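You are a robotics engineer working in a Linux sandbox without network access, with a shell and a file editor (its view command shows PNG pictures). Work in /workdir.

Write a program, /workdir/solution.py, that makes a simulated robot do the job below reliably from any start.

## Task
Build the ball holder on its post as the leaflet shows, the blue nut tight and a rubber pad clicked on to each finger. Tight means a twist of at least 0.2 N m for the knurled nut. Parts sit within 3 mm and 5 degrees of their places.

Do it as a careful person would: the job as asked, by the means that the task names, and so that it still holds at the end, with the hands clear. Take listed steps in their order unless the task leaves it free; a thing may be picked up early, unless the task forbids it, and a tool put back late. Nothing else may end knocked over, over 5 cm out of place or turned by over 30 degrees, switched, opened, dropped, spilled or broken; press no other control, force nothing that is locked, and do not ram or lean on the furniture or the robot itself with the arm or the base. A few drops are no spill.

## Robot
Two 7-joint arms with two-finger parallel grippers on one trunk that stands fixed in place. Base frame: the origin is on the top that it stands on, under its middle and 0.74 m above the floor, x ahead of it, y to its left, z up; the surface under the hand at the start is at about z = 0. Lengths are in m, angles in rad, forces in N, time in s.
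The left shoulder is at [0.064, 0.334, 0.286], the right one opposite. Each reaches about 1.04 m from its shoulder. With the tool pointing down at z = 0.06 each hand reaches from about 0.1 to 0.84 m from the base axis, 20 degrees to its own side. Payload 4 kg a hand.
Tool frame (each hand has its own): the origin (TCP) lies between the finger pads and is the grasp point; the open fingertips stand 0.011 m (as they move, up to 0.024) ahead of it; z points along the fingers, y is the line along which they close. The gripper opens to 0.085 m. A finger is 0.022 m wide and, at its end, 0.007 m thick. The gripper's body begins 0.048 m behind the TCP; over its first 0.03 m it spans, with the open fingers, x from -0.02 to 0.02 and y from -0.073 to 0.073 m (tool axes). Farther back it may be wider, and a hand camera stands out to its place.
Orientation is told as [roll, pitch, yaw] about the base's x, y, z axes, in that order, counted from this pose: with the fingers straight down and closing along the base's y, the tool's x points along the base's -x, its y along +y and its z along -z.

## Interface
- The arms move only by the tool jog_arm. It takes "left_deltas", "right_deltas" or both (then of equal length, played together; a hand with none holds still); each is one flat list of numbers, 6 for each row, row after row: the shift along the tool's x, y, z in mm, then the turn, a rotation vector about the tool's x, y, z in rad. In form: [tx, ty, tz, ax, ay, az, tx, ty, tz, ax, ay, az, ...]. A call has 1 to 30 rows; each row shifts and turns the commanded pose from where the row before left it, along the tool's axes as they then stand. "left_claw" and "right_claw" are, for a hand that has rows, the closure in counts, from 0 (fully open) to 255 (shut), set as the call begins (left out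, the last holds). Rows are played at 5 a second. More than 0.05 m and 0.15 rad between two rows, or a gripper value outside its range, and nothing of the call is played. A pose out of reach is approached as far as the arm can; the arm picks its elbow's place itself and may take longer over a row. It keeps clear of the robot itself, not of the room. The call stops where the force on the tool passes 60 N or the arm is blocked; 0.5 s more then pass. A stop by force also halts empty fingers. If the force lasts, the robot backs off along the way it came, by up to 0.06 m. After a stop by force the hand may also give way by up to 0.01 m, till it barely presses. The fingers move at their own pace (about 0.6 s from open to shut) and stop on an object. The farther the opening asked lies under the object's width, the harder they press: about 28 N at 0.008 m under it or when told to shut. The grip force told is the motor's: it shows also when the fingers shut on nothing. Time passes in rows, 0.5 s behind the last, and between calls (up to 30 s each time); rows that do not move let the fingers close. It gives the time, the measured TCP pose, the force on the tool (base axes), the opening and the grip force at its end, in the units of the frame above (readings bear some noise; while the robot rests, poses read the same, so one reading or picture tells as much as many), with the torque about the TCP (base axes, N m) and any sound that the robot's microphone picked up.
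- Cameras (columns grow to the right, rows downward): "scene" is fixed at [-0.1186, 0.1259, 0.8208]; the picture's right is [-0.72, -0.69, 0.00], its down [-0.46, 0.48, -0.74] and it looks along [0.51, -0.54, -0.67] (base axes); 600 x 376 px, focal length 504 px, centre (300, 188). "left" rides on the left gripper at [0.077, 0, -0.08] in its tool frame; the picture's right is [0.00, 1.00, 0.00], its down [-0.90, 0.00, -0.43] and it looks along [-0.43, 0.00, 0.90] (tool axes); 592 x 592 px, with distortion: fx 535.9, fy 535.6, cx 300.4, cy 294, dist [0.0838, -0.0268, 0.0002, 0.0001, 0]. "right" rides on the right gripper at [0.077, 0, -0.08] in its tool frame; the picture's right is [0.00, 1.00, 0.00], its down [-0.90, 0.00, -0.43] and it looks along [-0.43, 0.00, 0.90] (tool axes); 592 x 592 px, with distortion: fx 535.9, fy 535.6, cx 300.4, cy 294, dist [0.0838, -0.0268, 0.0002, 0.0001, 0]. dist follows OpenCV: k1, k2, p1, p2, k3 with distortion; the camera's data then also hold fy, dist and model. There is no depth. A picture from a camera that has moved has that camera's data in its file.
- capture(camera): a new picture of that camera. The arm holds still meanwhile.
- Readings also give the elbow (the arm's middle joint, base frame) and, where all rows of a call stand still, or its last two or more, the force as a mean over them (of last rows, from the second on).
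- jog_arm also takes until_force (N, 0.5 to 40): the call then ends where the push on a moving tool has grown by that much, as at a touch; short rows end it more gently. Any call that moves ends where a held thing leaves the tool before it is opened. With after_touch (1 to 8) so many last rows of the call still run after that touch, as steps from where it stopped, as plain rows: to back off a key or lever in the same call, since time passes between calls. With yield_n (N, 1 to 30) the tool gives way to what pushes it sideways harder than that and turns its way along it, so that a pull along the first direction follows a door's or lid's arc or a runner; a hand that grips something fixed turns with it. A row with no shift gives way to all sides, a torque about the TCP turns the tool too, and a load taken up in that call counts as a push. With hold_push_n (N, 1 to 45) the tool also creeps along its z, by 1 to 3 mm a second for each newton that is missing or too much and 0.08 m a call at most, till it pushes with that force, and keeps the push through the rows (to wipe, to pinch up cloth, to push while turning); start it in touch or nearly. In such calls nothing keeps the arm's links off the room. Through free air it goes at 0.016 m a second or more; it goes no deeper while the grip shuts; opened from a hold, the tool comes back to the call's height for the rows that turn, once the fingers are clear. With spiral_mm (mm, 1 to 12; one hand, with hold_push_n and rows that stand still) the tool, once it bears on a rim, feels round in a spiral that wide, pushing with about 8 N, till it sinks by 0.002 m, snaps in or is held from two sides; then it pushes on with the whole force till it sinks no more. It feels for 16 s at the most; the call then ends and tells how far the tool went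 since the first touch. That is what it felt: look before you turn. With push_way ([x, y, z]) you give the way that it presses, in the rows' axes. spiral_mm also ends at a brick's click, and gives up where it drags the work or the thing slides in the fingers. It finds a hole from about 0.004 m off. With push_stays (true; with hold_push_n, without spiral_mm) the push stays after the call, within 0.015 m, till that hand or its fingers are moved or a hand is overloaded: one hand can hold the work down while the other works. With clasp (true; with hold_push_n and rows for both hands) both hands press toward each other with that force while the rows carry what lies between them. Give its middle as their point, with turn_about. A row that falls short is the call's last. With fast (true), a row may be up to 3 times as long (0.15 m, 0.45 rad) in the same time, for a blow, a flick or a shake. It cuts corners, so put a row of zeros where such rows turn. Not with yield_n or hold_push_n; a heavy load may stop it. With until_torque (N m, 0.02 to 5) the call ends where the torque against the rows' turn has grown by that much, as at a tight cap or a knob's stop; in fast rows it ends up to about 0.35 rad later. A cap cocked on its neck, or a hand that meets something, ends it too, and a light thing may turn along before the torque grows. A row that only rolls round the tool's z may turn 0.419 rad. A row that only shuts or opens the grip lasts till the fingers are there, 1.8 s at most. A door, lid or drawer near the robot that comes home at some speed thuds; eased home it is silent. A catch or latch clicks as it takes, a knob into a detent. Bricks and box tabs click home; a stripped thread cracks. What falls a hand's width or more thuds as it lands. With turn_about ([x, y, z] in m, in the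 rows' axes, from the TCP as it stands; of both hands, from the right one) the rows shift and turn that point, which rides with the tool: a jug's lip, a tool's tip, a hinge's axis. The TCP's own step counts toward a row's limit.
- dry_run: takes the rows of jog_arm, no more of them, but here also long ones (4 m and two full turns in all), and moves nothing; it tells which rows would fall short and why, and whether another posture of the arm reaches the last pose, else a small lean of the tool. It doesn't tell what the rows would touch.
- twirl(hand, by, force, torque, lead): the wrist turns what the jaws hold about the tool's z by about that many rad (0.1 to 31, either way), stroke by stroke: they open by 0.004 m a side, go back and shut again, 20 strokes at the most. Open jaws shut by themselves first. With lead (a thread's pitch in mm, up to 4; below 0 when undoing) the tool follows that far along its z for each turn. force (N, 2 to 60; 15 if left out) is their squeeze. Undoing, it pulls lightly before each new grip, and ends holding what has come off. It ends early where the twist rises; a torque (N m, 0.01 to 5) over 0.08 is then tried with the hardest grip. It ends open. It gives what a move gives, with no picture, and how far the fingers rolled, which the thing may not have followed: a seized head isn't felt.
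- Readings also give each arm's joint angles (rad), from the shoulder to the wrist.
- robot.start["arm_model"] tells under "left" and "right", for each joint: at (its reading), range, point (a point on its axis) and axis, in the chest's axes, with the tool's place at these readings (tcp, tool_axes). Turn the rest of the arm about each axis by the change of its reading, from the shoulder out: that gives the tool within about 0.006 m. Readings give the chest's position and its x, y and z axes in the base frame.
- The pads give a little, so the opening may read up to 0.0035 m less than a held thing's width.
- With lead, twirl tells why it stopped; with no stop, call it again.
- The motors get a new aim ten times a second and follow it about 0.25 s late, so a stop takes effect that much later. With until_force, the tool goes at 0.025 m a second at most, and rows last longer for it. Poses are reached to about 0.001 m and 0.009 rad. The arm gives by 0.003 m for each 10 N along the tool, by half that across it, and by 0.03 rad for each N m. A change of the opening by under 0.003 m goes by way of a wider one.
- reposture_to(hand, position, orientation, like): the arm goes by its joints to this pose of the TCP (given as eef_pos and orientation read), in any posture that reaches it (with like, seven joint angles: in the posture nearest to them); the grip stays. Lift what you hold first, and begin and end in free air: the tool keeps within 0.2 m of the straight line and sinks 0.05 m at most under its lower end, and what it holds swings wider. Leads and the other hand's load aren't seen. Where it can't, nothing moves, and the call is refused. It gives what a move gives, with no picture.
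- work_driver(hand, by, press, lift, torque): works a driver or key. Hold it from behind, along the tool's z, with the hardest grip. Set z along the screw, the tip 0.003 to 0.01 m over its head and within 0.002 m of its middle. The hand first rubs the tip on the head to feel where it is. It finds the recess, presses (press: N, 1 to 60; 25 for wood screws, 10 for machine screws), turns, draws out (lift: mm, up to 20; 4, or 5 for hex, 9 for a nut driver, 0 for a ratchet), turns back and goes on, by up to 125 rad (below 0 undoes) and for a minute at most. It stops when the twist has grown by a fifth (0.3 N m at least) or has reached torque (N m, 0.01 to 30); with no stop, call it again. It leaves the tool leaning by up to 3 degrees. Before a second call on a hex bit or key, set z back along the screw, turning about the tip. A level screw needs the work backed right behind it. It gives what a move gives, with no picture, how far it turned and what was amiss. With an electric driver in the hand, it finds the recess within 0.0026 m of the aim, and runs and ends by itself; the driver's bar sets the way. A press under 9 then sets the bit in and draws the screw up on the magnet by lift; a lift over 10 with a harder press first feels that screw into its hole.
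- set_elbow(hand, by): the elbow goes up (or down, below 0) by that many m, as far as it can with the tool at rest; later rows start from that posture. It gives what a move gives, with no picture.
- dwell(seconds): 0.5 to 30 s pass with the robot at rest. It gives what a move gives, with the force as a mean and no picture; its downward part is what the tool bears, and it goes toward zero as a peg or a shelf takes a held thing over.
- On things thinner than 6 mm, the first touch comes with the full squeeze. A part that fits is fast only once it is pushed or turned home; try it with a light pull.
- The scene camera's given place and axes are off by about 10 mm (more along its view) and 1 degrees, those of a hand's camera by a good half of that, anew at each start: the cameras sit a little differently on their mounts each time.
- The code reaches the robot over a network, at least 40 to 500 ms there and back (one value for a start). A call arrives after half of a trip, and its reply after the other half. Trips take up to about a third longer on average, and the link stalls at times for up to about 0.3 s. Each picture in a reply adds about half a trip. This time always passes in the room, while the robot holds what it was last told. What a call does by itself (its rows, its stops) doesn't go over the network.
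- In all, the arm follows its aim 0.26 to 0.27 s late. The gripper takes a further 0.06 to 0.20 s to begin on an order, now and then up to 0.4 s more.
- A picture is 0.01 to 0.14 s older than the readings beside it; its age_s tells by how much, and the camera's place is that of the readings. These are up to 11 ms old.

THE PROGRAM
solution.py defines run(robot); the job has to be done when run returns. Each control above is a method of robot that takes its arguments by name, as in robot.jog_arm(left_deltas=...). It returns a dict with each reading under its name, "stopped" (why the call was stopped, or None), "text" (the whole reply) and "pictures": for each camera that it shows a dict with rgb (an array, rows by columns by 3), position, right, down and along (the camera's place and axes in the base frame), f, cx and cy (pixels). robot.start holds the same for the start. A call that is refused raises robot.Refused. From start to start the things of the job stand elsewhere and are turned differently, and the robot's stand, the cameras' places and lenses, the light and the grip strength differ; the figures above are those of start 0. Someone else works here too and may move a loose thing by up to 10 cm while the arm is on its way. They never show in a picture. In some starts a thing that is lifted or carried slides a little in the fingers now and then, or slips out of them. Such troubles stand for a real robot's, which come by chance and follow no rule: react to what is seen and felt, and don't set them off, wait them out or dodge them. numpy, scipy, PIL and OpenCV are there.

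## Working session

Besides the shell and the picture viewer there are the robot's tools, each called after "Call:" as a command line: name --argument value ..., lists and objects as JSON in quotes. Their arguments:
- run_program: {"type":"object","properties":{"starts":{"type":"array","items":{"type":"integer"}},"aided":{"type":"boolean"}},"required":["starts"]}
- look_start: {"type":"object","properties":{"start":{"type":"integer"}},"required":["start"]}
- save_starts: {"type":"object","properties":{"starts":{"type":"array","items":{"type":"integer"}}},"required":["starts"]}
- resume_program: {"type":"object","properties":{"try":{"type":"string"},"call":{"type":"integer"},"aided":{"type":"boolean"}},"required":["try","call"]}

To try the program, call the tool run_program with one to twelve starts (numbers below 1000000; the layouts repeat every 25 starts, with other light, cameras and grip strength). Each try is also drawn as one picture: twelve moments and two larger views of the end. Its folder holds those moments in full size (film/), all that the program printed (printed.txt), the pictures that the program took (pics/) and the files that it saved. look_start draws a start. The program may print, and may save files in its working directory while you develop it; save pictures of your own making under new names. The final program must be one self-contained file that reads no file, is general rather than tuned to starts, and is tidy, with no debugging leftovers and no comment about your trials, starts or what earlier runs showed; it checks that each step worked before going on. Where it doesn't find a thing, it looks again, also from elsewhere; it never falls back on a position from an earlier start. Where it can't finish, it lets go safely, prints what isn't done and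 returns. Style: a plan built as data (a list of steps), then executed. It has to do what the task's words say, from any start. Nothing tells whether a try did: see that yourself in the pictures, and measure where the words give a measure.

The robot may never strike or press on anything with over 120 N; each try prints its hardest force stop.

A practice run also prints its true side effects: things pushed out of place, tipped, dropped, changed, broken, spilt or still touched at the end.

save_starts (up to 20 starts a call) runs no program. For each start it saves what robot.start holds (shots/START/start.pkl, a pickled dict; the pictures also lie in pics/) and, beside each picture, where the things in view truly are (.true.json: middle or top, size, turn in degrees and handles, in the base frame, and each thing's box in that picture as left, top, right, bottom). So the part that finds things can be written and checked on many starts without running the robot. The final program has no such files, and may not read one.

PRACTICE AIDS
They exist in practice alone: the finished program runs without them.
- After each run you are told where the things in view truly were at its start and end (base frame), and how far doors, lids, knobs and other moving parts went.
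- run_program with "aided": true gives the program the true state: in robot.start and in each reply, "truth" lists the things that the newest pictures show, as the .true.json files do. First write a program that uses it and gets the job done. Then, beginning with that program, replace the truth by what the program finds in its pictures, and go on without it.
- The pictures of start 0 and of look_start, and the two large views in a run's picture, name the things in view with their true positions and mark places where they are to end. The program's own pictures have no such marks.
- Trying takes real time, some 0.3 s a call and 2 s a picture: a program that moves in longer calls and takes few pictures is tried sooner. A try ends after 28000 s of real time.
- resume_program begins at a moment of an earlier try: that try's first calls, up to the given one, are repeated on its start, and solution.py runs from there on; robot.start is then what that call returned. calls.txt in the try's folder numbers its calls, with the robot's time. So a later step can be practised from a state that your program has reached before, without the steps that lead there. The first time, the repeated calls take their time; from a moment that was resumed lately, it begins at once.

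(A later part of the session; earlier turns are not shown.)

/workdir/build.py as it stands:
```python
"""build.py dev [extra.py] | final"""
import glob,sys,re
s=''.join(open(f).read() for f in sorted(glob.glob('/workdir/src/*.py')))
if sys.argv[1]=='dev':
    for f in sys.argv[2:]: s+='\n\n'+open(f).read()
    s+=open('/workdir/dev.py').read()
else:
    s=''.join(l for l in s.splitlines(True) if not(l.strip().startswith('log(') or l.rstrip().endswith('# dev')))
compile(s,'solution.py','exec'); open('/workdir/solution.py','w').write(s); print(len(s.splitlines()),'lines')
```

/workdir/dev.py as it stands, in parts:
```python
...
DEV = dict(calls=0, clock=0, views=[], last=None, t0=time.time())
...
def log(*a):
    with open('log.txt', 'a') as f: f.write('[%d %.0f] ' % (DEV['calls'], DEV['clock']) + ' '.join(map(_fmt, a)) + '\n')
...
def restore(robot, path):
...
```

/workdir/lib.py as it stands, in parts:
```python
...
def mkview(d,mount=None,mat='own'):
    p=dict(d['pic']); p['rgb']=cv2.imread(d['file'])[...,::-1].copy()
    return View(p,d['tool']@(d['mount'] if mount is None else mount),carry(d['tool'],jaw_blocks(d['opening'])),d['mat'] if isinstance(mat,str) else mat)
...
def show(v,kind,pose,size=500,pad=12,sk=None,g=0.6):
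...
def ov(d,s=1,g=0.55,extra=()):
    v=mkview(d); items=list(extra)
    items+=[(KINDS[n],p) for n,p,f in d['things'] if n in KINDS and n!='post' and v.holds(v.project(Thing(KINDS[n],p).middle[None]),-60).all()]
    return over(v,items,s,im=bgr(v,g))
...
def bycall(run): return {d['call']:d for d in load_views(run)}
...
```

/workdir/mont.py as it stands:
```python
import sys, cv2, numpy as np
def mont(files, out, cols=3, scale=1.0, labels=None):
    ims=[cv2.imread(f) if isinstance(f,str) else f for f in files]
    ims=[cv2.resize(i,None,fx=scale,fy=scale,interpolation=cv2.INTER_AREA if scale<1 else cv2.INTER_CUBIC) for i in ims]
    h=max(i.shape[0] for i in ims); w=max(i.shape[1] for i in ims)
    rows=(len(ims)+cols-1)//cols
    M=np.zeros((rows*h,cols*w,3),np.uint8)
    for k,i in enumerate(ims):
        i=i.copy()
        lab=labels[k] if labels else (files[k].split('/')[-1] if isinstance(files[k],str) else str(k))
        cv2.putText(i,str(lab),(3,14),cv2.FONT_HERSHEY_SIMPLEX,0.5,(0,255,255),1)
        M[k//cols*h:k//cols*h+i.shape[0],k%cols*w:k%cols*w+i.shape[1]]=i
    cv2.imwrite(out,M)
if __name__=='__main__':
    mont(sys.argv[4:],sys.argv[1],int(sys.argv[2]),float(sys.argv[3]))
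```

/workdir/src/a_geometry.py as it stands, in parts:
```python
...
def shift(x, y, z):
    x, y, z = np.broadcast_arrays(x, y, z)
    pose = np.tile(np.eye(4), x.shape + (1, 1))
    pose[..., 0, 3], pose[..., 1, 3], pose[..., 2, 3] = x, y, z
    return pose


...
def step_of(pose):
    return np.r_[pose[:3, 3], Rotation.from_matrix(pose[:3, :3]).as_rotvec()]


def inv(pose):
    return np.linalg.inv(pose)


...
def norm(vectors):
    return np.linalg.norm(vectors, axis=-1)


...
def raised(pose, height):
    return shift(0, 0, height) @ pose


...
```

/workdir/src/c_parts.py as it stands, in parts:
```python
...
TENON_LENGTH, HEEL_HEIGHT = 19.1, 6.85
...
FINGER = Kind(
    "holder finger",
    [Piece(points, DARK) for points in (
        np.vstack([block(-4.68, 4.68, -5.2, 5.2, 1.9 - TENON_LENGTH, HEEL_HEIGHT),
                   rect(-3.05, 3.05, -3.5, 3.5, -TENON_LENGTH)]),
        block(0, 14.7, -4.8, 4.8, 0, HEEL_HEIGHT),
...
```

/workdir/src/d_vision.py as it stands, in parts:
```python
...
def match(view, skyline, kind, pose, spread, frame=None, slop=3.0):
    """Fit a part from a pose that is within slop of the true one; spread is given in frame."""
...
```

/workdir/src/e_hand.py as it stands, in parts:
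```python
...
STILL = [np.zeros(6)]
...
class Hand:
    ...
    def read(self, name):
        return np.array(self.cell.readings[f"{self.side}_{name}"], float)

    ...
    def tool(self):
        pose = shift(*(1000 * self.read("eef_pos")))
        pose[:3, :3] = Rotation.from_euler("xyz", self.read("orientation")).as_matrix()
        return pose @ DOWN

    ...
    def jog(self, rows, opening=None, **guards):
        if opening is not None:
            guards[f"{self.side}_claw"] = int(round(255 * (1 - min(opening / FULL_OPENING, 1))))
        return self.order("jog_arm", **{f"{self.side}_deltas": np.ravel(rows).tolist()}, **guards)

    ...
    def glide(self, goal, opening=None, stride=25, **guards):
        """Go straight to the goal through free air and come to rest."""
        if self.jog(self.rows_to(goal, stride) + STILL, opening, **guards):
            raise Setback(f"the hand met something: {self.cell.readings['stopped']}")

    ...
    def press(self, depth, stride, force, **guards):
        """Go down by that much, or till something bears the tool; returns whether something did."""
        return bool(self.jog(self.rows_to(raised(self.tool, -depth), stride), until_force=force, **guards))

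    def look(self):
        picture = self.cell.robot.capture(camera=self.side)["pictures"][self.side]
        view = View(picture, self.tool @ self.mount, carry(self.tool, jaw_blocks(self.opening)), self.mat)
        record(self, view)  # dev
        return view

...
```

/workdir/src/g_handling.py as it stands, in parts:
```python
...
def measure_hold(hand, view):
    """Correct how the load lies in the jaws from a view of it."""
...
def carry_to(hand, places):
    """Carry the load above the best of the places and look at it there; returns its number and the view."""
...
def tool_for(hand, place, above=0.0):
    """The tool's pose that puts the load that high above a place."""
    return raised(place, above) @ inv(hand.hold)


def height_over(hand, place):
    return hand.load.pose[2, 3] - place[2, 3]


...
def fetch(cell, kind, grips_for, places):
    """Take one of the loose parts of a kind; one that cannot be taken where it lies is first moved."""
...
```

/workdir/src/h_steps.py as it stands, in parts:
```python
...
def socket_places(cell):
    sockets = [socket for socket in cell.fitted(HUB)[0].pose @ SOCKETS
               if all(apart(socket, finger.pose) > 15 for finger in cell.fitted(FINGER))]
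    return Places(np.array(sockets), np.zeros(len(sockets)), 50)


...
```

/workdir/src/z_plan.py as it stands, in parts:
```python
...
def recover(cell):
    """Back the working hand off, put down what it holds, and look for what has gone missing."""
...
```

```bash
cd /workdir; L(){ awk -v a=$2 -v b=$3 '{n=substr($1,2)+0} n>=a&&n<=b' runs/018_start$1/$4.txt | grep -v snapshot | sed 's/ [a-z]* joints allow.*\]//; s/left_deltas\|right_deltas/d/' | cut -c1-${5:-200}; }; echo "== 0"; L 0 96 101 trace; echo "== 6"; L 6 118 140 log; L 6 126 131 trace 260; echo; L 6 170 185 log; L 6 175 179 trace; echo "== 5"; L 5 70 102 log; L 5 80 82 trace
```

```text
== 0
[96 177.6] capture {'camera': 'right'}
[97 181.8] jog_arm {'d': [0.13, 0.47, 30.16, 0.0, 0.0, 0.0, 3], 'right_claw': 45} -> [ 187.7 -390.6   65.3] w70.5 F[-0.4, 0.0, 0.2] M[-0.01, 0.02, -0.02]
[98 184.8] jog_arm {'d': [0.39, 0.79, 49.58, 0.0, 0.0, 0.0, 3], 'until_force': 5.0} -> [ 175.4 -356.9   31.1] w70.5 F[-0.8, 0.4, 0.0] M[-0.01, 0.03, 0.02]
[99 186.0] jog_arm {'d': [-0.8, 0.17, 0.04, 0.0, 0.0, 0.0, 2], 'until_force': 5.0} -> [ 176.1 -357.8   30.1] w70.5 F[0.0, 0.5, 1.1] M[-0.02, 0.01, 0.0]
[100 187.2] jog_arm {'d': [0.68, -0.16, 0.1, 0.0, 0.0, 0.0, 2], 'until_force': 5.0} -> [ 175.5 -357.3   30.8] w70.5 F[0.7, 0.8, -0.2] M[-0.02, 0.0, 0.04]
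[101 188.8] jog_arm {'d': [0.0, 0.0, 0.0, 0.0, 0.0, 0.0, 1], 'right_claw': 255} -> [ 175.5 -357.2   30.7] w0.0 F[-0.08, -0.02, -0.01] M[0.0, 0.01, 0.01]
== 6
[120 212] take knurled nut right [361.74 -40.89   6.  ] 208.83 [ 0.46 -0.52  0.    0.    0.   -0.05] 1.34 90 E[-0.3  0.1 -0.5  0.   0. ]
[125 221] grasp knurled nut 27.70 [-0.8  0.   0.7]
[128 223] hold knurled nut 0.83 0.86 0.78 [ 0.05 -0.19  0.13 -0.21 -1.06 -0.17] E[-0.2  0.4 -0.4  0.   0.5] E[-0.4  0.4 -0.5  0.   1.3]
[129 225] SETBACK clear the space round the post Dropped('the part left the fingers')
[130 226] SETBACK clear the space round the post Setback('the hand met something: stopped in row 1 (right hand): the held thing left the tool; the commanded pose is now the measured one')
[134 232] new knurled nut [407.98  -7.61   6.  ] 1.00 1.00 0
[137 241] take rubber pad right [263.11 -36.21   5.  ] 208.40 [ 0.18 -0.13 -0.    0.    0.    0.01] 1.20 90 E[ 0.1 -0.2 -0.3  0.   0. ]
[126 221.9] jog_arm {'d': [0.54, 0.18, -8.03, 0.0, -0.0, -0.0, 2]} -> [361.6 -40.6  35.1] w27.7 F[-0.8, -0.4, -0.2] M[-0.02, -0.02, 0.01]
[127 223.1] jog_arm {'d': [-0.35, 0.03, -34.93, -0.0, 0.0, 0.01, 3]} -> [361.9 -41.   70.1] w27.7 F[-0.4, 0.4, 0.7] M[-0.04, 0.03, 0.0]
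[128 223.1] capture {'camera': 'right'}
[129 225.2] reposture_to {'position': [0.445, 0.019, 0.067], 'orientation': [0.004, 0.004, -1.574]} -> [445.2  19.9  67.2] w0.1 F[0.7, -0.3, -0.1] M[0.0, 0.0, 0.0] dq0.00 
[130 225.9] jog_arm {'d': [0.0, 0.0, -40.0, 0.0, 0.0, -0.0, 3], 'until_force': 5.0} -> [444.9  19.2  66.6] w0.1 F[0.6, -1.1, -0.6] M[0.0, -0.04, -0.02] | stopped in row 1 (right hand): the held thing left the tool; the commanded pose is now the measured one
[131 228.3] jog_arm {'d': [-0.0, 0.0, -40.0, -0.0, 0.0, -0.0, 3], 'until_force': 5.0} -> [444.6  19.1 106.2] w0.1 F[-0.1, -0.7, -0.5] M[0.03, 0.02, -0.02]

[170 297] cleared
[173 304] take rubber pad right [ 249.85 -224.02    5.  ] 205.38 [-0.3 -0.2  0.   0.   0.  -0. ] 2.10 61 E[ 0.8 -0.  -0.3  0.   0. ]
[178 315] grasp rubber pad 0.10 [ 0.5 -0.5  0.7]
[179 316] SETBACK clear the space round the post Setback('the jaws did not close on the rubber pad')
[183 325] new rubber pad [ 158.7  -193.65    5.  ] 1.00 1.00 1
[183 325] take rubber pad right [ 158.7  -193.65    5.  ] 264.82 [-91.12  30.44  -0.     0.     0.    -0.01] 2.02 61 E[ 0.7  0.3 -0.3  0.   0. ]
[175 311.6] jog_arm {'d': [-0.69, -0.04, 50.87, 0.0, -0.0, 0.0, 4], 'until_force': 5.0} -> [ 247.4 -224.8   27.9] w33.2 F[-0.1, -0.4, 0.0] M[0.0, 0.0, -0.02]
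[176 312.6] jog_arm {'d': [0.86, -0.11, -0.75, 0.0, -0.0, 0.0, 2], 'until_force': 5.0} -> [ 249.5 -224.7   28.2] w33.2 F[0.1, -0.5, 1.2] M[-0.02, -0.02, 0.03]
[177 313.6] jog_arm {'d': [-1.06, -0.55, 0.07, 0.0, 0.01, -0.01, 2], 'until_force': 5.0} -> [ 247.6 -224.2   29.3] w33.2 F[-0.4, 0.8, 0.1] M[-0.01, 0.0, 0.03]
[178 314.7] jog_arm {'d': [0.0, 0.0, 0.0, 0.0, 0.0, 0.0, 1], 'right_claw': 255} -> [ 247.7 -224.2   29.2] w0.1 F[-0.15, -0.13, -0.09] M[0.0, 0.05, 0.02]
[179 315.9] jog_arm {'d': [0.0, 0.0, 0.0, 0.0, 0.0, 0.0, 1], 'right_claw': 156} -> [ 247.7 -224.2   29.2] w32.8 F[-0.1, 0.19, 0.03] M[0.0, 0.01, -0.04]
== 5
[70 133] hold holder finger 0.80 0.83 0.83 [ 0.24  0.01 -0.76 -0.2   0.    0.03] E[-0.1  0.3 -0.6 -0.5 -0.4] E[ 0.2 -0.1  0.1 -0.4 -0.3]
[73 137] hold holder finger 0.90 0.91 0.83 [-0.02  0.02  0.07 -0.06 -0.01 -0.01] E[ 0.6 -0.3  0.7 -0.4  0.3] E[ 0.6 -0.3  0.7 -0.4  0.3]
[73 137] carry 4 0.24 [ 1.11  0.96 -0.01  1.17 -0.34  1.19 -0.97]
[75 142] relay holder finger [ 214.8  -220.29   11.4 ] 0.58
[77 146] cleared
[80 154] take holder finger left [245.52  51.78   9.66] 172.19 [-0.87 -0.54 -0.52  0.01  0.01  0.01] 4.84 8 E[ 0.7  1.2 -1.1  0.1  0.5]
[82 161] SETBACK clear the space round the post Setback("the hand met something: stopped in row 3 (left hand): the force on the tool changed by as much as was asked; the commanded pose now lies on the
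[86 168] take holder finger left [245.39  51.34   9.69] 171.05 [ 0.6  -0.12 -1.39 -0.01 -0.02 -0.  ] 3.40 8 E[ 0.4  0.6 -1.1 -0.1  1. ]
[88 175] SETBACK clear the space round the post Setback("the hand met something: stopped in row 2 (left hand): the force on the tool changed by as much as was asked; the commanded pose now lies on the
[92 182] take holder finger left [244.58  50.93  10.09] 171.57 [ 0.98  0.12 -1.15 -0.02 -0.01 -0.  ] 3.38 8 E[ 0.5  0.  -0.9  0.1  0.7]
[94 188] SETBACK clear the space round the post Setback("the hand met something: stopped in row 2 (left hand): the force on the tool changed by as much as was asked; the commanded pose now lies on the
[98 199] take holder finger left [244.1   50.59   9.67] 230.31 [ 0.59  0.8  -0.71 -0.   -0.01 -0.03] 10.01 24 E[-0.1  0.7 -1.  -0.3  1.6]
[101 205] take holder finger left [243.89  50.45  10.01] 170.67 [ 0.13  0.03 -0.19 -0.01 -0.    0.  ] 6.63 14 E[-0.3  0.5 -0.8 -0.3  1.1]
[80 154.5] capture {'camera': 'left'}
[81 158.7] jog_arm {'d': [-0.02, -1.05, 29.7, -0.01, 0.01, -0.0, 3], 'left_claw': 175} -> [225.7  39.7  71. ] w26.3 F[-0.1, 0.7, -0.2] M[0.02, 0.03, 0.01]
[82 160.7] jog_arm {'d': [-0.25, -0.04, 50.47, 0.0, 0.0, -0.0, 4], 'until_force': 5.0} -> [229.   54.8  46.4] w26.3 F[-1.0, -1.0, 0.2] M[0.0, 0.0, 0.0] | stopped in row 3 (left hand): the force on the
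```

```bash
cd /workdir; cat > L.sh <<'E'
#!/bin/bash
# L.sh run from to log|trace [width]
awk -v a=$2 -v b=$3 '{n=substr($1,2)+0} n>=a&&n<=b' /workdir/runs/$1/${4:-log}.txt | grep -v snapshot | sed 's/ [a-z]* joints allow[^|]*\]//; s/left_deltas\|right_deltas/d/; s/holder finger/fing/; s/the force on the tool changed.*/FORCE/; s/  */ /g' | cut -c1-${5:-200}
E
chmod +x L.sh; ./L.sh 018_start5 425 480; cat > t21.py <<'E'
from lib import *
D=bycall('018_start5'); ks=sorted(D)
sel=[80]+[k for k in ks if 440<k<480][-5:]
print(sel)
mont([ov(D[k],0.75) for k in sel],'view/a.png',3,1)
E
rm -f view/*; python t21.py
```

```text
[432 764] grasp fing 10.40 [-1.1 0.4 0.4]
[435 767] hold fing 0.32 0.65 0.53 [-0.12 -0.02 -1.5 -0.17 0.63 0.02] E[ 0.4 -0. -0.6 0.6 0.3] E[ 0.3 0.1 1.2 0.6 -0.2]
[435 767] SETBACK put the six fingers in the hub OutOfReach('no way to reach it')
[440 775] hold fing 0.89 0.96 0.63 [ 0.11 -0.04 -0.2 0.01 0.12 0.12] E[ 0.9 0. 0.7 0.8 -0.4] E[ 1.1 -0. 0.8 0.6 -0.5]
[440 775] carry 0 1.25 [ 0.06 0.73 -0.33 2.09 -0.02 0.99 -0.37]
[442 780] relay fing [ 255.18 -220.46 12.78] 1.15
[447 787] take fing right [ 249.74 -220.62 10.6 ] 228.31 [-2.8 -0.6 -5.52 -0. -0.03 0. ] 3.58 33 E[-4.6 0.3 -1. 0.1 -1.3]
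[452 794] grasp fing 20.40 [-0.4 -0.9 0.3]
[455 797] hold fing 0.51 0.82 0.75 [ 3.93 -0.08 -4.71 0.66 -0.41 -0.72] E[-4. -0.1 -1.5 -1.1 -1.7] E[ 1.9 -0. 0.5 -0.2 -1.3]
[460 804] hold fing 0.56 0.78 0.46 [ 0.36 0.07 -0.78 3.05 9.66 -1.37] E[-0.2 1.3 1.9 -0.2 -0.7] E[-0.2 2. 2.2 1.3 8.9]
[460 804] carry 0 1.15 [ 0.57 0.63 -0.67 1.69 0.46 0.92 0.16]
[460 804] hub seen 0.47 0.05 [-0.51 0.42 0. 0. 0. 0.06] E[ -0.3 -0.7 0. 120.2 0. ]
[467 814] probe 0 -3.94 [0. 0.4 0.8]
[468 818] seat 1 -1.73 [-0.2 2.7 0.1] [ 0.08 -0.06 0.04] False
[471 822] confirm fing 0.22 1.00 [ 0.01 -0.02 -0.29 -0.12 2.46 -0.77] E[ -4.6 6.6 40.2 -75.7 -85.7]
[474 825] confirm fing 0.19 1.00 [ 0.39 -0.29 -1.71 -0.1 1.57 1.81] E[ -5.7 6.7 39.3 -73.1 -86.6]
[477 827] confirm fing 0.08 0.96 [-0.31 -0.7 -3.28 -0.06 -0.01 1.17] E[ -5. 5.5 38.6 -73.7 -88.2]
[477 827] SETBACK put the six fingers in the hub Setback('the fing does not sit in its place')
[80, 455, 460, 471, 474, 477]
```

View /workdir/view/a.png

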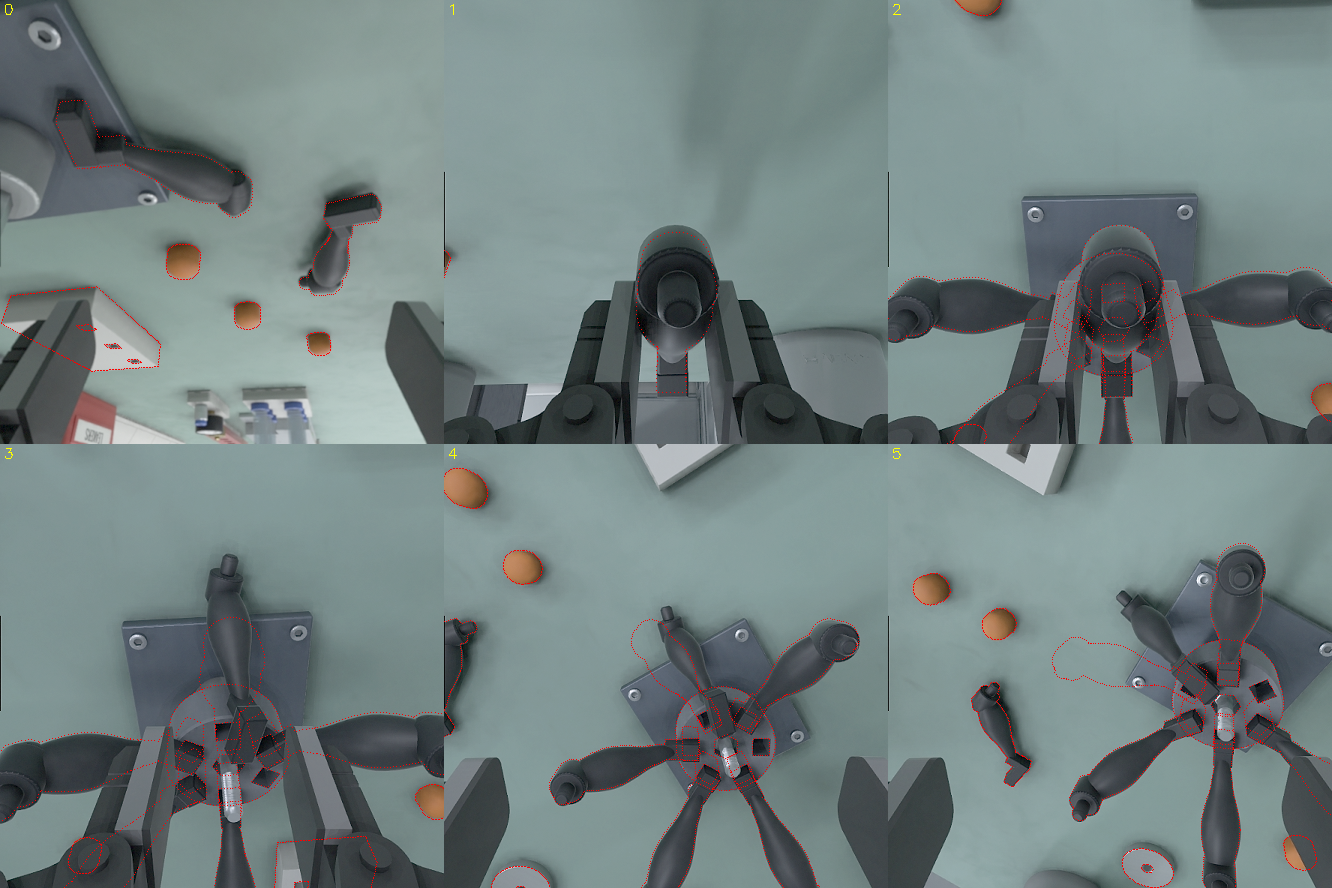

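```bash
cd /workdir; grep -m1 "twirl" runs/018_start7/log.txt | cut -c1-300; grep "twirl\|confirm [kcr]\|peg\|again" runs/018_start7/log.txt | sed 's/\[.clock.*//' | cut -c1-130; ls runs/018_start2/state*; grep snapshot runs/018_start2/log.txt runs/018_start1/log.txt | grep hub; python - <<'E'
import pickle
s=pickle.load(open('/workdir/runs/018_start7/state_'+sorted(int(f[6:-4]) for f in __import__('os').listdir('/workdir/runs/018_start7') if f.startswith('state'))[-1].__str__()+'.pkl','rb'))
print([k for k in s['readings'] if not k.startswith('right')])
E
./L.sh 018_start2 205 219 trace 170
```

```text
[501 955] twirl None [ 264.6 -130.   108.4] (stopped, text, clock, chest position, chest axes, fingers rolled, strokes, truth, pictures)
[474 857] confirm clamp disc 0.88 1.00 [ 0.17 -0.14  0.49  0.    0.   -0.  ] E[0.3 0.1 0.2 0.  0. ]
[478 860] confirm clamp disc 1.00 1.00 [ 0.54 -0.37  0.84  0.    0.   -0.  ] E[0.7 0.3 0.5 0.  0. ]
[501 955] twirl None [ 264.6 -130.   108.4] (stopped, text, clock, chest position, chest axes, fingers rolled, strokes, truth, pic
[503 957] confirm knurled nut 0.93 1.00 [ 0.33  0.35 -2.15  0.    0.   -0.  ] E[0.2 0.4 0.8 0.  0. ]
[509 1037] twirl None [ 264.9 -130.1  104.9] (stopped, text, clock, chest position, chest axes, fingers rolled, strokes, truth, pi
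[511 1039] confirm knurled nut 0.93 1.00 [ 0.19  0.43 -0.52  0.    0.   -0.  ] E[0.1 0.5 0.3 0.  0. ]
[517 1100] twirl the twist at the wrist rose to the torque asked for [ 265.  -129.8  102.5] (stopped, text, clock, chest position,
[519 1103] confirm knurled nut 0.93 1.00 [-0.1   0.41  0.21  0.    0.   -0.  ] E[-0.2  0.3  0.4  0.   0. ]
[543 1130] peg 0.82 1.00 [0.1  0.49 0.06 0.23 0.51 0.68] E[-0.9  0.1  1.5  0.3  0.6]
[551 1144] confirm rubber pad 1.00 1.00 [ 0.11  0.66 -1.44  0.    0.    0.  ] E[-1.3  0.6  0.7  0.   0. ]
[566 1163] peg 0.84 1.00 [-0.59 -0.05  0.29  0.    0.1   0.13] E[-0.1  0.7  1.2 -0.2  1.6]
[574 1178] confirm rubber pad 1.00 1.00 [ 0.15 -0.38 -1.53  0.    0.    0.  ] E[-0.7  0.9  0.7  0.   0. ]
[589 1202] peg 0.83 1.00 [-0.04 -0.46  0.19  0.08  0.13 -0.95] E[ 0.4 -0.6  2.  -1.4  1.8]
[597 1217] confirm rubber pad 1.00 1.00 [ 0.47 -0.69 -2.11  0.    0.    0.  ] E[ 0.5 -1.2  1.1  0.   0. ]
[613 1239] peg 0.81 1.00 [-0.29  0.06  0.26  0.01 -0.36  0.74] E[ 0.2 -1.   2.2  0.6  1.3]
[621 1253] confirm rubber pad 1.00 1.00 [ 0.31  0.46 -2.01  0.    0.    0.  ] E[ 0.5 -1.2  1.2  0.   0. ]
[635 1278] peg 0.63 0.59 [ 0.04  0.27 -2.26  0.05  0.24 -0.56] E[ 0.2 -0.  -0.6 -0.9  1.5]
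[642 1291] confirm rubber pad 1.00 1.00 [ 0.56 -1.95  0.45  0.    0.    0.  ] E[-0.7 -0.4  0.8  0.  -1. ]
[678 1360] peg 0.69 0.85 [ 0.07  0.2  -2.4   0.27  0.57 -0.06] E[-0.1 -0.4 -1.8 -0.1  1.2]
[702 1396] confirm rubber pad 1.00 1.00 [-1.   -0.21  1.09  0.    0.    0.  ] E[-0.6  0.2  0.1  0.   0. ]
[706 1400] confirm rubber pad 1.00 1.00 [ 0.93  0.79 -1.35  0.    0.    0.  ] E[ 0.5 -0.5  1.8  0.   0. ]
[707 1400] confirm rubber pad 1.00 1.00 [-0.11 -0.72  0.05  0.    0.    0.  ] E[-0.7 -0.   0.4  0.   0. ]
[708 1400] confirm rubber pad 1.00 0.68 [ 0.34 -0.35 -0.62  0.    0.    0.  ] E[-0.6 -0.2  1.5  0.   0. ]
[709 1400] confirm rubber pad 1.00 1.00 [ 0.67  0.67 -1.53  0.    0.    0.  ] E[-0.6 -0.3  1.6  0.   0. ]
[710 1400] confirm rubber pad 1.00 0.72 [-0.06 -0.45 -0.74  0.    0.    0.  ] E[-0.8  0.7  1.5  0.   0. ]
[711 1400] confirm rubber pad 1.00 1.00 [-0.45 -0.37  0.52  0.    0.    0.  ] E[-0.2 -0.3 -0.5  0.   0. ]
runs/018_start2/state_145.pkl
runs/018_start2/state_167.pkl
runs/018_start2/state_171.pkl
runs/018_start2/state_2.pkl
runs/018_start2/state_39.pkl
runs/018_start2/state_58.pkl
runs/018_start2/log.txt:[167 311] == snapshot hub
runs/018_start2/log.txt:[171 315] == snapshot put the hub on the post
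runs/018_start1/log.txt:[123 229] == snapshot hub
runs/018_start1/log.txt:[127 233] == snapshot put the hub on the post
['stopped', 'text', 'clock', 'left_eef_pos', 'left_orientation', 'left_wrist_force', 'left_moment', 'left_width', 'left_grip_force', 'left_joint angles', 'left_elbow', 'chest position', 'chest axes', 'truth']
[205 379.3] capture {'camera': 'right'}
[206 381.5] jog_arm {'d': [15.19, 20.28, 5.74, 0.02, -0.03, 0.02, 3]} -> [330.5 -53.6 111.9] w20.4 F[-0.3, 0.6, 0.6] M[0.03, -0.02, -0.01]
[207 382.6] jog_arm {'d': [-0.63, 0.57, -0.86, -0.0, 0.0, 0.0, 2]} -> [330.2 -55.4 111.8] w20.4 F[0.5, -0.8, 0.1] M[-0.01, -0.04, 0.0]
[208 383.8] jog_arm {'d': [0.39, -0.53, 0.18, -0.0, 0.0, 0.0, 2]} -> [330.1 -55.3 111.7] w20.4 F[0.2, 0.1, 0.2] M[-0.02, -0.01, -0.02]
[209 384.9] jog_arm {'d': [2.28, 2.23, 0.81, 0.01, -0.0, 0.0, 2], 'until_force': 5.0} -> [330.8 -54.5 109.2] w20.4 F[-0.2, 0.3, 0.0] M[0.0, -0.02, -0.01]
[210 386.0] jog_arm {'d': [0.04, 0.83, 0.15, -0.0, 0.0, 0.0, 2], 'until_force': 5.0} -> [330.2 -55.4 107.9] w20.4 F[-0.8, -0.3, -0.8] M[-0.04, -0.02, -0.01]
[211 387.2] jog_arm {'d': [0.17, -0.85, 0.1, -0.0, 0.0, 0.0, 2], 'until_force': 5.0} -> [330.8 -54.5 109.1] w20.4 F[0.1, 0.1, -1.1] M[-0.01, -0.01, -0.05]
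[212 390.4] jog_arm {'d': [3.58, 5.24, 1.4, 0.0, -0.0, -0.0, 14], 'until_force': 2.5} -> [331.1 -54.2 103.9] w20.4 F[-0.7, 0.4, -0.2] M[0.06, 0.04, 0.01] | stopped in row
[213 391.6] jog_arm {'d': [-4.2, -2.16, -2.4, -0.0, 0.0, 0.0, 2], 'until_force': 5.0} -> [330.7 -56.8 108.9] w20.4 F[0.1, -0.4, 0.0] M[0.01, 0.01, -0.01]
[214 392.7] jog_arm {'d': [0.09, 0.41, 0.24, 0.01, -0.0, -0.01, 2], 'until_force': 5.0} -> [330.7 -56.8 108.2] w20.4 F[-0.1, 0.4, -0.3] M[-0.01, 0.01, 0.0]
[215 392.7] capture {'camera': 'right'}
[216 394.4] jog_arm {'d': [-0.52, -0.22, 0.16, 0.0, 0.0, -0.0, 2], 'until_force': 5.0} -> [330.8 -56.5 109.1] w20.4 F[0.2, 0.2, 0.0] M[0.01, 0.0, 0.0]
[217 395.5] jog_arm {'d': [-0.24, 0.69, 0.22, 0.0, 0.0, -0.0, 2], 'until_force': 5.0} -> [329.1 -56.9 109. ] w20.4 F[-0.4, 0.5, -1.1] M[-0.03, -0.01, 0.03]
[218 396.7] jog_arm {'d': [1.07, -0.07, -0.66, -0.01, -0.01, 0.0, 2], 'until_force': 5.0} -> [330.8 -56.8 107.8] w20.4 F[-0.7, 0.0, 0.9] M[0.0, -0.01, 0.02]
[219 398.9] jog_arm {'d': [3.58, 5.23, 1.46, 0.0, -0.0, -0.0, 14], 'until_force': 2.5} -> [330.7 -56.9 106. ] w20.4 F[-0.8, 0.2, 0.4] M[0.07, 0.0, -0.05] | stopped in row
```

```bash
cd /workdir; cat > t22.py <<'E'
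import re,glob,numpy as np,ast
np.set_printoptions(precision=2,suppress=True)
R=[]
for f in glob.glob('runs/018_*/trace.txt'):
    prev=None;pk=None
    for l in open(f):
        m=re.match(r'\[\d+ [\d.]+\] (\w+) (\{.*?\})(?: -> \[(.*?)\])?',l)
        if m.group(1)=='capture': continue
        if not m.group(3): prev=None; continue
        k=ast.literal_eval(m.group(2)); p=np.array(m.group(3).split(),float); d=k.get('left_deltas') or k.get('right_deltas')
        if d and prev is not None and 'stopped' not in l and not pstop and 0.1<np.linalg.norm(d[:3])<3 and d[6]==2:
            R.append((np.linalg.norm(d[:3]),np.linalg.norm(p-prev),pk,np.linalg.norm(d[3:6]),'until_force' in k))
        prev=p; pk=np.linalg.norm(d[:3]) if d else 99; pstop='stopped' in l
R=np.array(R); print(len(R))
for lo,hi in((.1,.4),(.4,.6),(.6,.8),(.8,1),(1,1.4),(1.4,2),(2,3)):
    for big in (1,0):
        s=R[(R[:,0]>=lo)&(R[:,0]<hi)&((R[:,2]>2.5)==big)]
        if len(s): print(lo,hi,'after big' if big else 'after small',len(s),'cmd %.2f'%s[:,0].mean(),'moved',np.percentile(s[:,1],[10,50,90]))
E
python t22.py
```

```text
634
0.1 0.4 after big 9 cmd 0.29 moved [0.17 0.41 1.38]
0.1 0.4 after small 26 cmd 0.31 moved [0.1  0.4  1.17]
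0.4 0.6 after big 48 cmd 0.51 moved [0.19 1.05 1.45]
0.4 0.6 after small 72 cmd 0.51 moved [0.2  1.   1.46]
0.6 0.8 after big 55 cmd 0.70 moved [0.2  1.02 1.69]
0.6 0.8 after small 94 cmd 0.70 moved [0.61 1.27 1.73]
0.8 1 after big 68 cmd 0.91 moved [0.98 1.51 1.95]
0.8 1 after small 63 cmd 0.90 moved [0.94 1.35 1.77]
1 1.4 after big 65 cmd 1.17 moved [1.02 1.62 2.31]
1 1.4 after small 75 cmd 1.16 moved [1.13 1.66 2.09]
1.4 2 after big 29 cmd 1.66 moved [1.8  2.3  2.86]
1.4 2 after small 12 cmd 1.60 moved [1.97 2.29 2.88]
2 3 after big 13 cmd 2.36 moved [2.5  3.17 3.79]
2 3 after small 5 cmd 2.80 moved [2.17 3.55 4.49]
```

```bash
cd /workdir
cat > x1.py <<'E'
def txt(hand): return ' | '.join(l for l in hand.cell.readings['text'].split('\n') if l and not l.startswith(('left', 'right', 'chest', 'clock', 'truth')))[:260]
def run(robot):
    cv2.setNumThreads(1)
    cell, name = restore(robot, '/workdir/runs/018_start2/state_171.pkl'); cell.blocked = []
    while True:
        try:
            hand = fetch(cell, FINGER, socket_grips, socket_places(cell)); places = socket_places(cell)
            number, view = carry_to(hand, places); break
        except Setback as e:
            log(repr(e)); recover(cell)
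    place = places.poses[number]
    def rel(): return step_of(inv(place) @ hand.load.pose) * [1, 1, 1, 57, 57, 57]
    def down(): return (-hand.tool[2, :3]).tolist()
    def move(v): return np.r_[np.asarray(v, float) @ hand.tool[:3, :3], 0, 0, 0]
    def start(o):
        hand.glide(tool_for(hand, place @ shift(*o, 0), TENON_LENGTH + 3)); hand.press(6.5, 0.5, 2.5); log('touch', o, rel())
    def leave():
        hand.glide(raised(hand.tool, TENON_LENGTH + 5 - height_over(hand, place)), stride=5); measure_hold(hand, hand.look())
    log('closing axis in finger', inv(hand.hold)[:3, 1], 'approach', inv(hand.hold)[:3, 2])
    for o in ((-2, 0), (-1, 0), (0, 0), (1, 0), (0, 1), (0, 2), (0, -1)):
        start(o)
        for _ in range(2):
            hand.jog([move([0, 0, -1.2])] + STILL * 4); log('  push', rel(), hand.read('wrist_force') @ place[:3, :3])
        leave()
    for o in ((0, 0), (2, 0), (0, -2)):
        start(o); t = DEV['clock']
        rows = []; P = np.array([[(0.3 + 2.2 * k / 24) * f(k * 0.9) for f in (np.cos, np.sin)] + [0] for k in range(25)] + [[0, 0, 0]])
        hand.jog([move(v) for v in np.diff(np.vstack([np.zeros(3), P]), axis=0)] + STILL * 3, hold_push_n=3, push_way=down())
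        log('  wiggle', rel(), hand.read('wrist_force') @ place[:3, :3], DEV['clock'] - t, txt(hand)); measure_hold(hand, hand.look())
        leave()
    for o in ((0, 0), (2, 0), (0, -2)):
        start(o); t = DEV['clock']
        hand.jog(STILL * 3, hold_push_n=4, push_way=down(), spiral_mm=4)
        log('  spiral', rel(), hand.read('wrist_force') @ place[:3, :3], DEV['clock'] - t, txt(hand)); measure_hold(hand, hand.look())
        leave()
E
python build.py dev x1.py
```

```text
1773 lines
```

Call:
resume_program --try "018_start2" --call 171 --aided true

```text
start 2: the program ran to its end; ended at 506 s after 94 calls; force stops 0; side effects: holder finger3 is still touched; picture: runs/019_start2/film.png
truly, at the start (base frame, m): holder hub middle [0.482, 0.132, 0.013], turned -76.0 degrees; holder finger middle [0.35, 0.282, 0.03], turned -23.0 degrees; holder finger middle [0.463, -0.003, 0.009], turned 168.0 degrees; holder finger middle [0.192, -0.093, 0.01], turned 38.0 degrees; holder finger middle [0.469, -0.1, 0.01], turned 31.0 degrees; holder finger middle [0.381, -0.401, 0.009], turned 152.0 degrees; holder finger middle [0.282, -0.204, 0.009], turned 164.0 degrees; clamp disc middle [0.193, 0.002, 0.004], turned -22.0 degrees; knurled nut middle [0.295, -0.063, 0.008], turned 29.0 degrees; rubber pad middle [0.34, 0.113, 0.009], turned 46.0 degrees; rubber pad middle [0.12, 0.078, 0.009], turned 178.0 degrees; rubber pad middle [0.137, 0.184, 0.009], turned -52.0 degrees; rubber pad middle [0.287, 0.119, 0.009], turned 124.0 degrees; rubber pad middle [0.461, -0.217, 0.009], turned 160.0 degrees; rubber pad middle [0.22, -0.306, 0.009], turned -163.0 degrees; finger stand middle [0.39, -0.195, 0.011], turned -90.0 degrees
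truly, at the end (base frame, m): holder hub middle [0.315, 0.02, 0.047], turned -90.0 degrees; holder finger middle [0.499, -0.012, 0.01], turned 167.0 degrees; holder finger middle [0.192, -0.093, 0.01], turned 38.0 degrees; holder finger middle [0.269, -0.006, 0.101], turned -150.0 degrees; holder finger middle [0.381, -0.401, 0.009], turned 152.0 degrees; holder finger middle [0.282, -0.204, 0.009], turned 164.0 degrees; clamp disc middle [0.165, -0.04, 0.004], turned -45.0 degrees; knurled nut middle [0.195, -0.16, 0.008], turned 29.0 degrees; rubber pad middle [0.435, 0.2, 0.009], turned 49.0 degrees; rubber pad middle [0.12, 0.078, 0.009], turned 178.0 degrees; rubber pad middle [0.137, 0.184, 0.009], turned -52.0 degrees; rubber pad middle [0.225, 0.17, 0.009], turned 109.0 degrees; rubber pad middle [0.22, -0.306, 0.009], turned -163.0 degrees; finger stand middle [0.388, -0.203, 0.011], turned -88.0 degrees; finger stand middle [0.367, 0.231, 0.011], turned -103.0 degrees; leaflet middle [0.656, -0.021, 0.133], turned -88.0 degrees
t 505.9 cpu 12 calls 265
```

```bash
cd /workdir; ./L.sh 019_start2 180 999 log 330 | sed 's/E\[.*//'
```

```text
[180 337] grasp fing 21.20 [ 0.7 0.1 -0.1]
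[183 339] hold fing 0.69 0.78 0.88 [-0.05 0.7 -0.53 9.05 2.31 1.54] 
[187 349] hold fing 0.72 0.68 0.87 [ 0.36 0.09 -1.81 -1.84 -2.26 -0.54] 
[187 349] carry 3 2.37 [ 0.04 0.99 -0.03 2.23 -1.25 1.31 1.07]
[187 349] closing axis in finger [ 0.56 0.11 -0.82] approach [-0.12 -0.97 -0.22]
[189 355] touch (-2, 0) [-0.89 0.49 17.44 -0.01 -0.22 -0.08]
[190 356] push [-0.55 0.74 16.89 -0.1 -0.19 -0.14] [0.96 0.26 2.6 ]
[191 358] push [-0.63 0.31 14.97 0.13 -0.26 0.13] [0.86 0.09 0.7 ]
[193 360] hold fing 0.74 0.76 0.88 [ -0.37 -0.3 0.69 -10.58 -0.23 -1.85] 
[195 364] touch (-1, 0) [-1.02 -0.39 18.74 0.13 -0.01 0.04]
[196 366] push [-0.95 -0.37 18.68 -0.04 0.1 -0.02] [-0.09 0.05 2.5 ]
[197 368] push [-0.84 -0.52 18.66 -0.19 0.26 -0.04] [-0.07 0.27 4.2 ]
[199 369] hold fing 0.82 0.86 0.89 [ 0.14 0.17 -0.37 2.43 1.12 0.25] 
[201 374] touch (0, 0) [ 0.16 -0.09 18.85 -0.12 0.08 -0.24]
[202 375] push [-0.03 0.45 18.58 -0.35 0.14 -0.17] [-0.24 -1.02 3. ]
[203 377] push [-0.05 0.43 18.55 -0.5 0.3 -0.29] [-0.06 -0.31 4. ]
[205 378] hold fing 0.82 0.84 0.89 [-0.03 0. 0.09 -0.06 -0.26 -0.11] 
[207 383] touch (1, 0) [ 1.56 -0.52 18.83 -0.19 0.19 0.02]
[208 385] push [ 1.67 -0.55 18.73 -0.37 0.23 0.01] [0.26 0.66 3.2 ]
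[209 387] push [ 1.68 -0.65 18.62 -0.47 0.43 0.03] [0.7 0.41 3.8 ]
[211 388] hold fing 0.85 0.85 0.89 [-0. -0. 0. 0.16 0.05 -0.05] 
[213 393] touch (0, 1) [-0.41 1.69 14.64 0.16 0.27 0.4 ]
[214 395] push [-0.2 1.81 13.82 0.2 0.26 0.44] [ 0.07 -0.27 0.4 ]
[215 397] push [-0.5 1.32 12.77 0.15 0.04 0.44] [2. 0.47 0.6 ]
[217 398] hold fing 0.87 0.87 0.89 [-0.02 0. 0.04 -0.15 -0.1 -0.02] 
[219 404] touch (0, 2) [ 0.1 1.98 14.79 -0.26 0.09 0.06]
[220 405] push [ 0.09 2.06 13.34 -0.17 0.07 0.01] [ 1.05 -0.37 -0.8 ]
[221 407] push [ 0.19 2.23 12.44 -0.17 0.07 0.01] [-0.98 0.1 -0.2 ]
[223 409] hold fing 0.82 0.84 0.89 [ 0.02 -0.01 -0.02 -0.04 -0.24 -0. ] 
[225 413] touch (0, -1) [-0.3 -0.98 18.85 -0.22 -0.29 -0.24]
[226 415] push [-0.27 -1.05 18.77 -0.29 -0.16 -0.25] [0.32 0.16 2.9 ]
[227 417] push [-0.25 -1.2 18.77 -0.49 0.01 -0.24] [0.93 0.62 5.1 ]
[229 418] hold fing 0.83 0.81 0.89 [ 0.02 0.02 -0.07 0.24 0.16 -0.06] 
[231 423] touch (0, 0) [ 0.29 0.02 18.8 0.25 0.49 0.26]
[232 429] wiggle [0.13 0.08 0.91 0.08 0.41 0.23] [0.89 0.76 2.9 ] 6.60 
[233 429] hold fing 0.64 0.65 0.88 [ 0.26 0.05 -0.87 1.94 2.54 0.31] 
[235 432] hold fing 0.86 0.87 0.89 [-0.08 0. -0.05 0.19 1.22 -0.12] 
[237 437] touch (2, 0) [ 2.23 0.22 18.68 -0.08 0.01 -0.12]
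[238 444] wiggle [ 2.37 -0.01 8.08 -0.08 0.01 -0.06] [-3.98 -0.71 1.3 ] 6.60 
[239 444] hold fing 0.57 0.71 0.86 [ 0.6 -0.23 -0.82 2.53 2.02 -2.04] 
[241 446] hold fing 0.70 0.89 0.87 [ 0.29 -0.26 -0.16 1.16 0.98 -2.37] 
[243 451] touch (0, -2) [-0.39 -1.05 19.14 0.24 0.06 0.08]
[244 457] wiggle [-0.3 -1.98 13.23 0.22 -0.23 0.11] [ 0.31 -0.06 0. ] 6.50 
[245 457] hold fing 0.75 0.78 0.87 [ 0.04 -0.06 -0.57 -0.28 3.1 0.11] 
[247 459] hold fing 0.82 0.79 0.87 [-0.23 -0.01 0.41 0.91 -0.37 -0.03] 
[249 465] touch (0, 0) [ 0.02 0.83 14.14 -0.09 -0.26 -0.19]
[250 478] spiral [ 1.43 0.68 -1.36 2.23 1.54 0.44] [-0.42 -1.14 1.2 ] 12.70 the right tool went since the first touch: [-0.0019, -0.0007, -0.0033] | stopped in row 3 (right hand): it sank and bears again, or is held from two sides; the commanded pose is now the measured one
[251 478] hold fing 0.56 0.56 0.86 [-0.29 -0.04 -0.67 1.79 -0.05 -2.7 ] 
[253 481] hold fing 0.81 0.76 0.87 [-0.41 -0.03 -0.44 1.84 -0.42 -2.34] 
[255 485] touch (2, 0) [ 2.45 0.39 19.01 0.03 0.35 -0.11]
[256 490] spiral [ 0.34 0.88 1. -0.36 0.71 -0.75] [-0.81 0. 1.5 ] 4.80 the right tool went since the first touch: [0.0005, 0.0006, -0.0168] | stopped in row 3 (right hand): it sank and bears again, or is held from two sides; the commanded pose is now the measured one
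[257 490] hold fing 0.46 0.50 0.88 [ 0.01 0.08 -0.13 0.86 -0.33 -0.02] 
[259 493] hold fing 0.70 0.73 0.88 [-0.02 0.09 -0.11 0.71 -0.31 -0.01] 
[261 497] touch (0, -2) [-0.02 -2.01 18.97 -0.11 0.08 -0.07]
[262 503] spiral [ 0.36 0.78 1.16 0.11 0.04 -0.58] [-0.21 -0.57 0.4 ] 6.10 the right tool went since the first touch: [0.0008, -0.0021, -0.0178] | stopped in row 3 (right hand): it sank and bears again, or is held from two sides; the commanded pose is now the measured one
[263 503] hold fing 0.58 0.48 0.88 [-0.03 0.07 -0.06 0.86 -0.08 0.01] 
[265 506] hold fing 0.79 0.78 0.88 [-0.06 -0.02 0.25 0.03 0.17 0.02] 
```

```bash
cd /workdir; ./L.sh 019_start2 170 206 log 330 | grep "hold\|take" | cut -c1-190;  ./L.sh 018_start2 175 212 log 330 | grep "hold\|take" | cut -c1-190; cat > t21.py <<'E'
from lib import *
D=bycall('019_start2'); ks=sorted(D)
ims=[]
for k,h in ((183,183),(187,187),(187,205),(193,193),(193,205),(205,205)):
    v=mkview(D[k]); ims.append(show(v,FINGER,D[k]['tool']@D[h]['hold'],560,g=0.5))
mont(ims,'view/a.png',3,0.8)
E
rm -f view/*; python t21.py
```

```text
[175 327] take fing right [482.53 -99.73 10.6 ] 196.34 [ 0.25 -6.01 0.59 -0.05 -0. 0.12] 9.48 28 E[ 0.2 0.8 -0.3 0. 1.2]
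[183 339] hold fing 0.69 0.78 0.88 [-0.05 0.7 -0.53 9.05 2.31 1.54] E[ 0.4 -0.8 -0.1 -1.1 1.6] E[ 0.4 -0.8 0.9 0.8 -4.8]
[187 349] hold fing 0.72 0.68 0.87 [ 0.36 0.09 -1.81 -1.84 -2.26 -0.54] E[ 0.8 -0.8 0.5 -4.3 -4.7] E[ 1.5 -2.2 0.6 -1.4 -4.8]
[193 360] hold fing 0.74 0.76 0.88 [ -0.37 -0.3 0.69 -10.58 -0.23 -1.85] E[ 1.1 -0.7 0.6 -4. -5.7] E[ 0.5 -0.3 0.5 2.1 3. ]
[199 369] hold fing 0.82 0.86 0.89 [ 0.14 0.17 -0.37 2.43 1.12 0.25] E[-0.4 -0.1 0.3 1.8 -2.8] E[-0.1 -0.6 0.2 -0.5 -1.7]
[205 378] hold fing 0.82 0.84 0.89 [-0.03 0. 0.09 -0.06 -0.26 -0.11] E[ 0.6 -0.8 -0. -0.5 -1.9] E[ 0.5 -0.7 -0. -0.2 -1.9]
[175 327] take fing right [482.42 -99.85 10.6 ] 196.12 [ 0.04 -5.64 0.63 -0.05 -0. 0.11] 9.48 28 E[ 0.1 0.6 -0.2 0.2 1.2]
[182 338] hold fing 0.65 0.79 0.89 [-0.2 0.42 0. -1.28 1.02 -0.58] E[ 0.1 -0.5 0.7 -0.5 1.6] E[ 0.3 -0.1 0.9 -0.3 3.3]
[186 344] hold fing 0.79 0.81 0.89 [ 0.03 -0.01 -0.1 -0.02 -0.12 -0. ] E[-0.2 -0.1 0.2 0.5 2.4] E[-0.2 -0.1 0.3 0.5 2.4]
[193 357] take fing right [205.17 -91.45 10.6 ] 209.74 [-0.65 3.95 1.22 0.08 0.01 -0.04] 7.41 38 E[-0.1 0.4 -0.1 0.1 0.6]
[201 370] hold fing 0.95 0.92 0.81 [ 0.79 0.07 -0.7 0.54 -1.54 0.94] E[-0.3 -0.3 0.3 0.2 1.6] E[-0.3 -0.2 1. 0.2 -0.1]
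[205 379] hold fing 0.75 0.79 0.82 [-1.17 0.08 0.78 -1.06 1.75 -1.04] E[ 1.2 -0.1 -0.5 1.8 -0.9] E[ 0.1 -0.1 -0.3 1.2 1.3]
```

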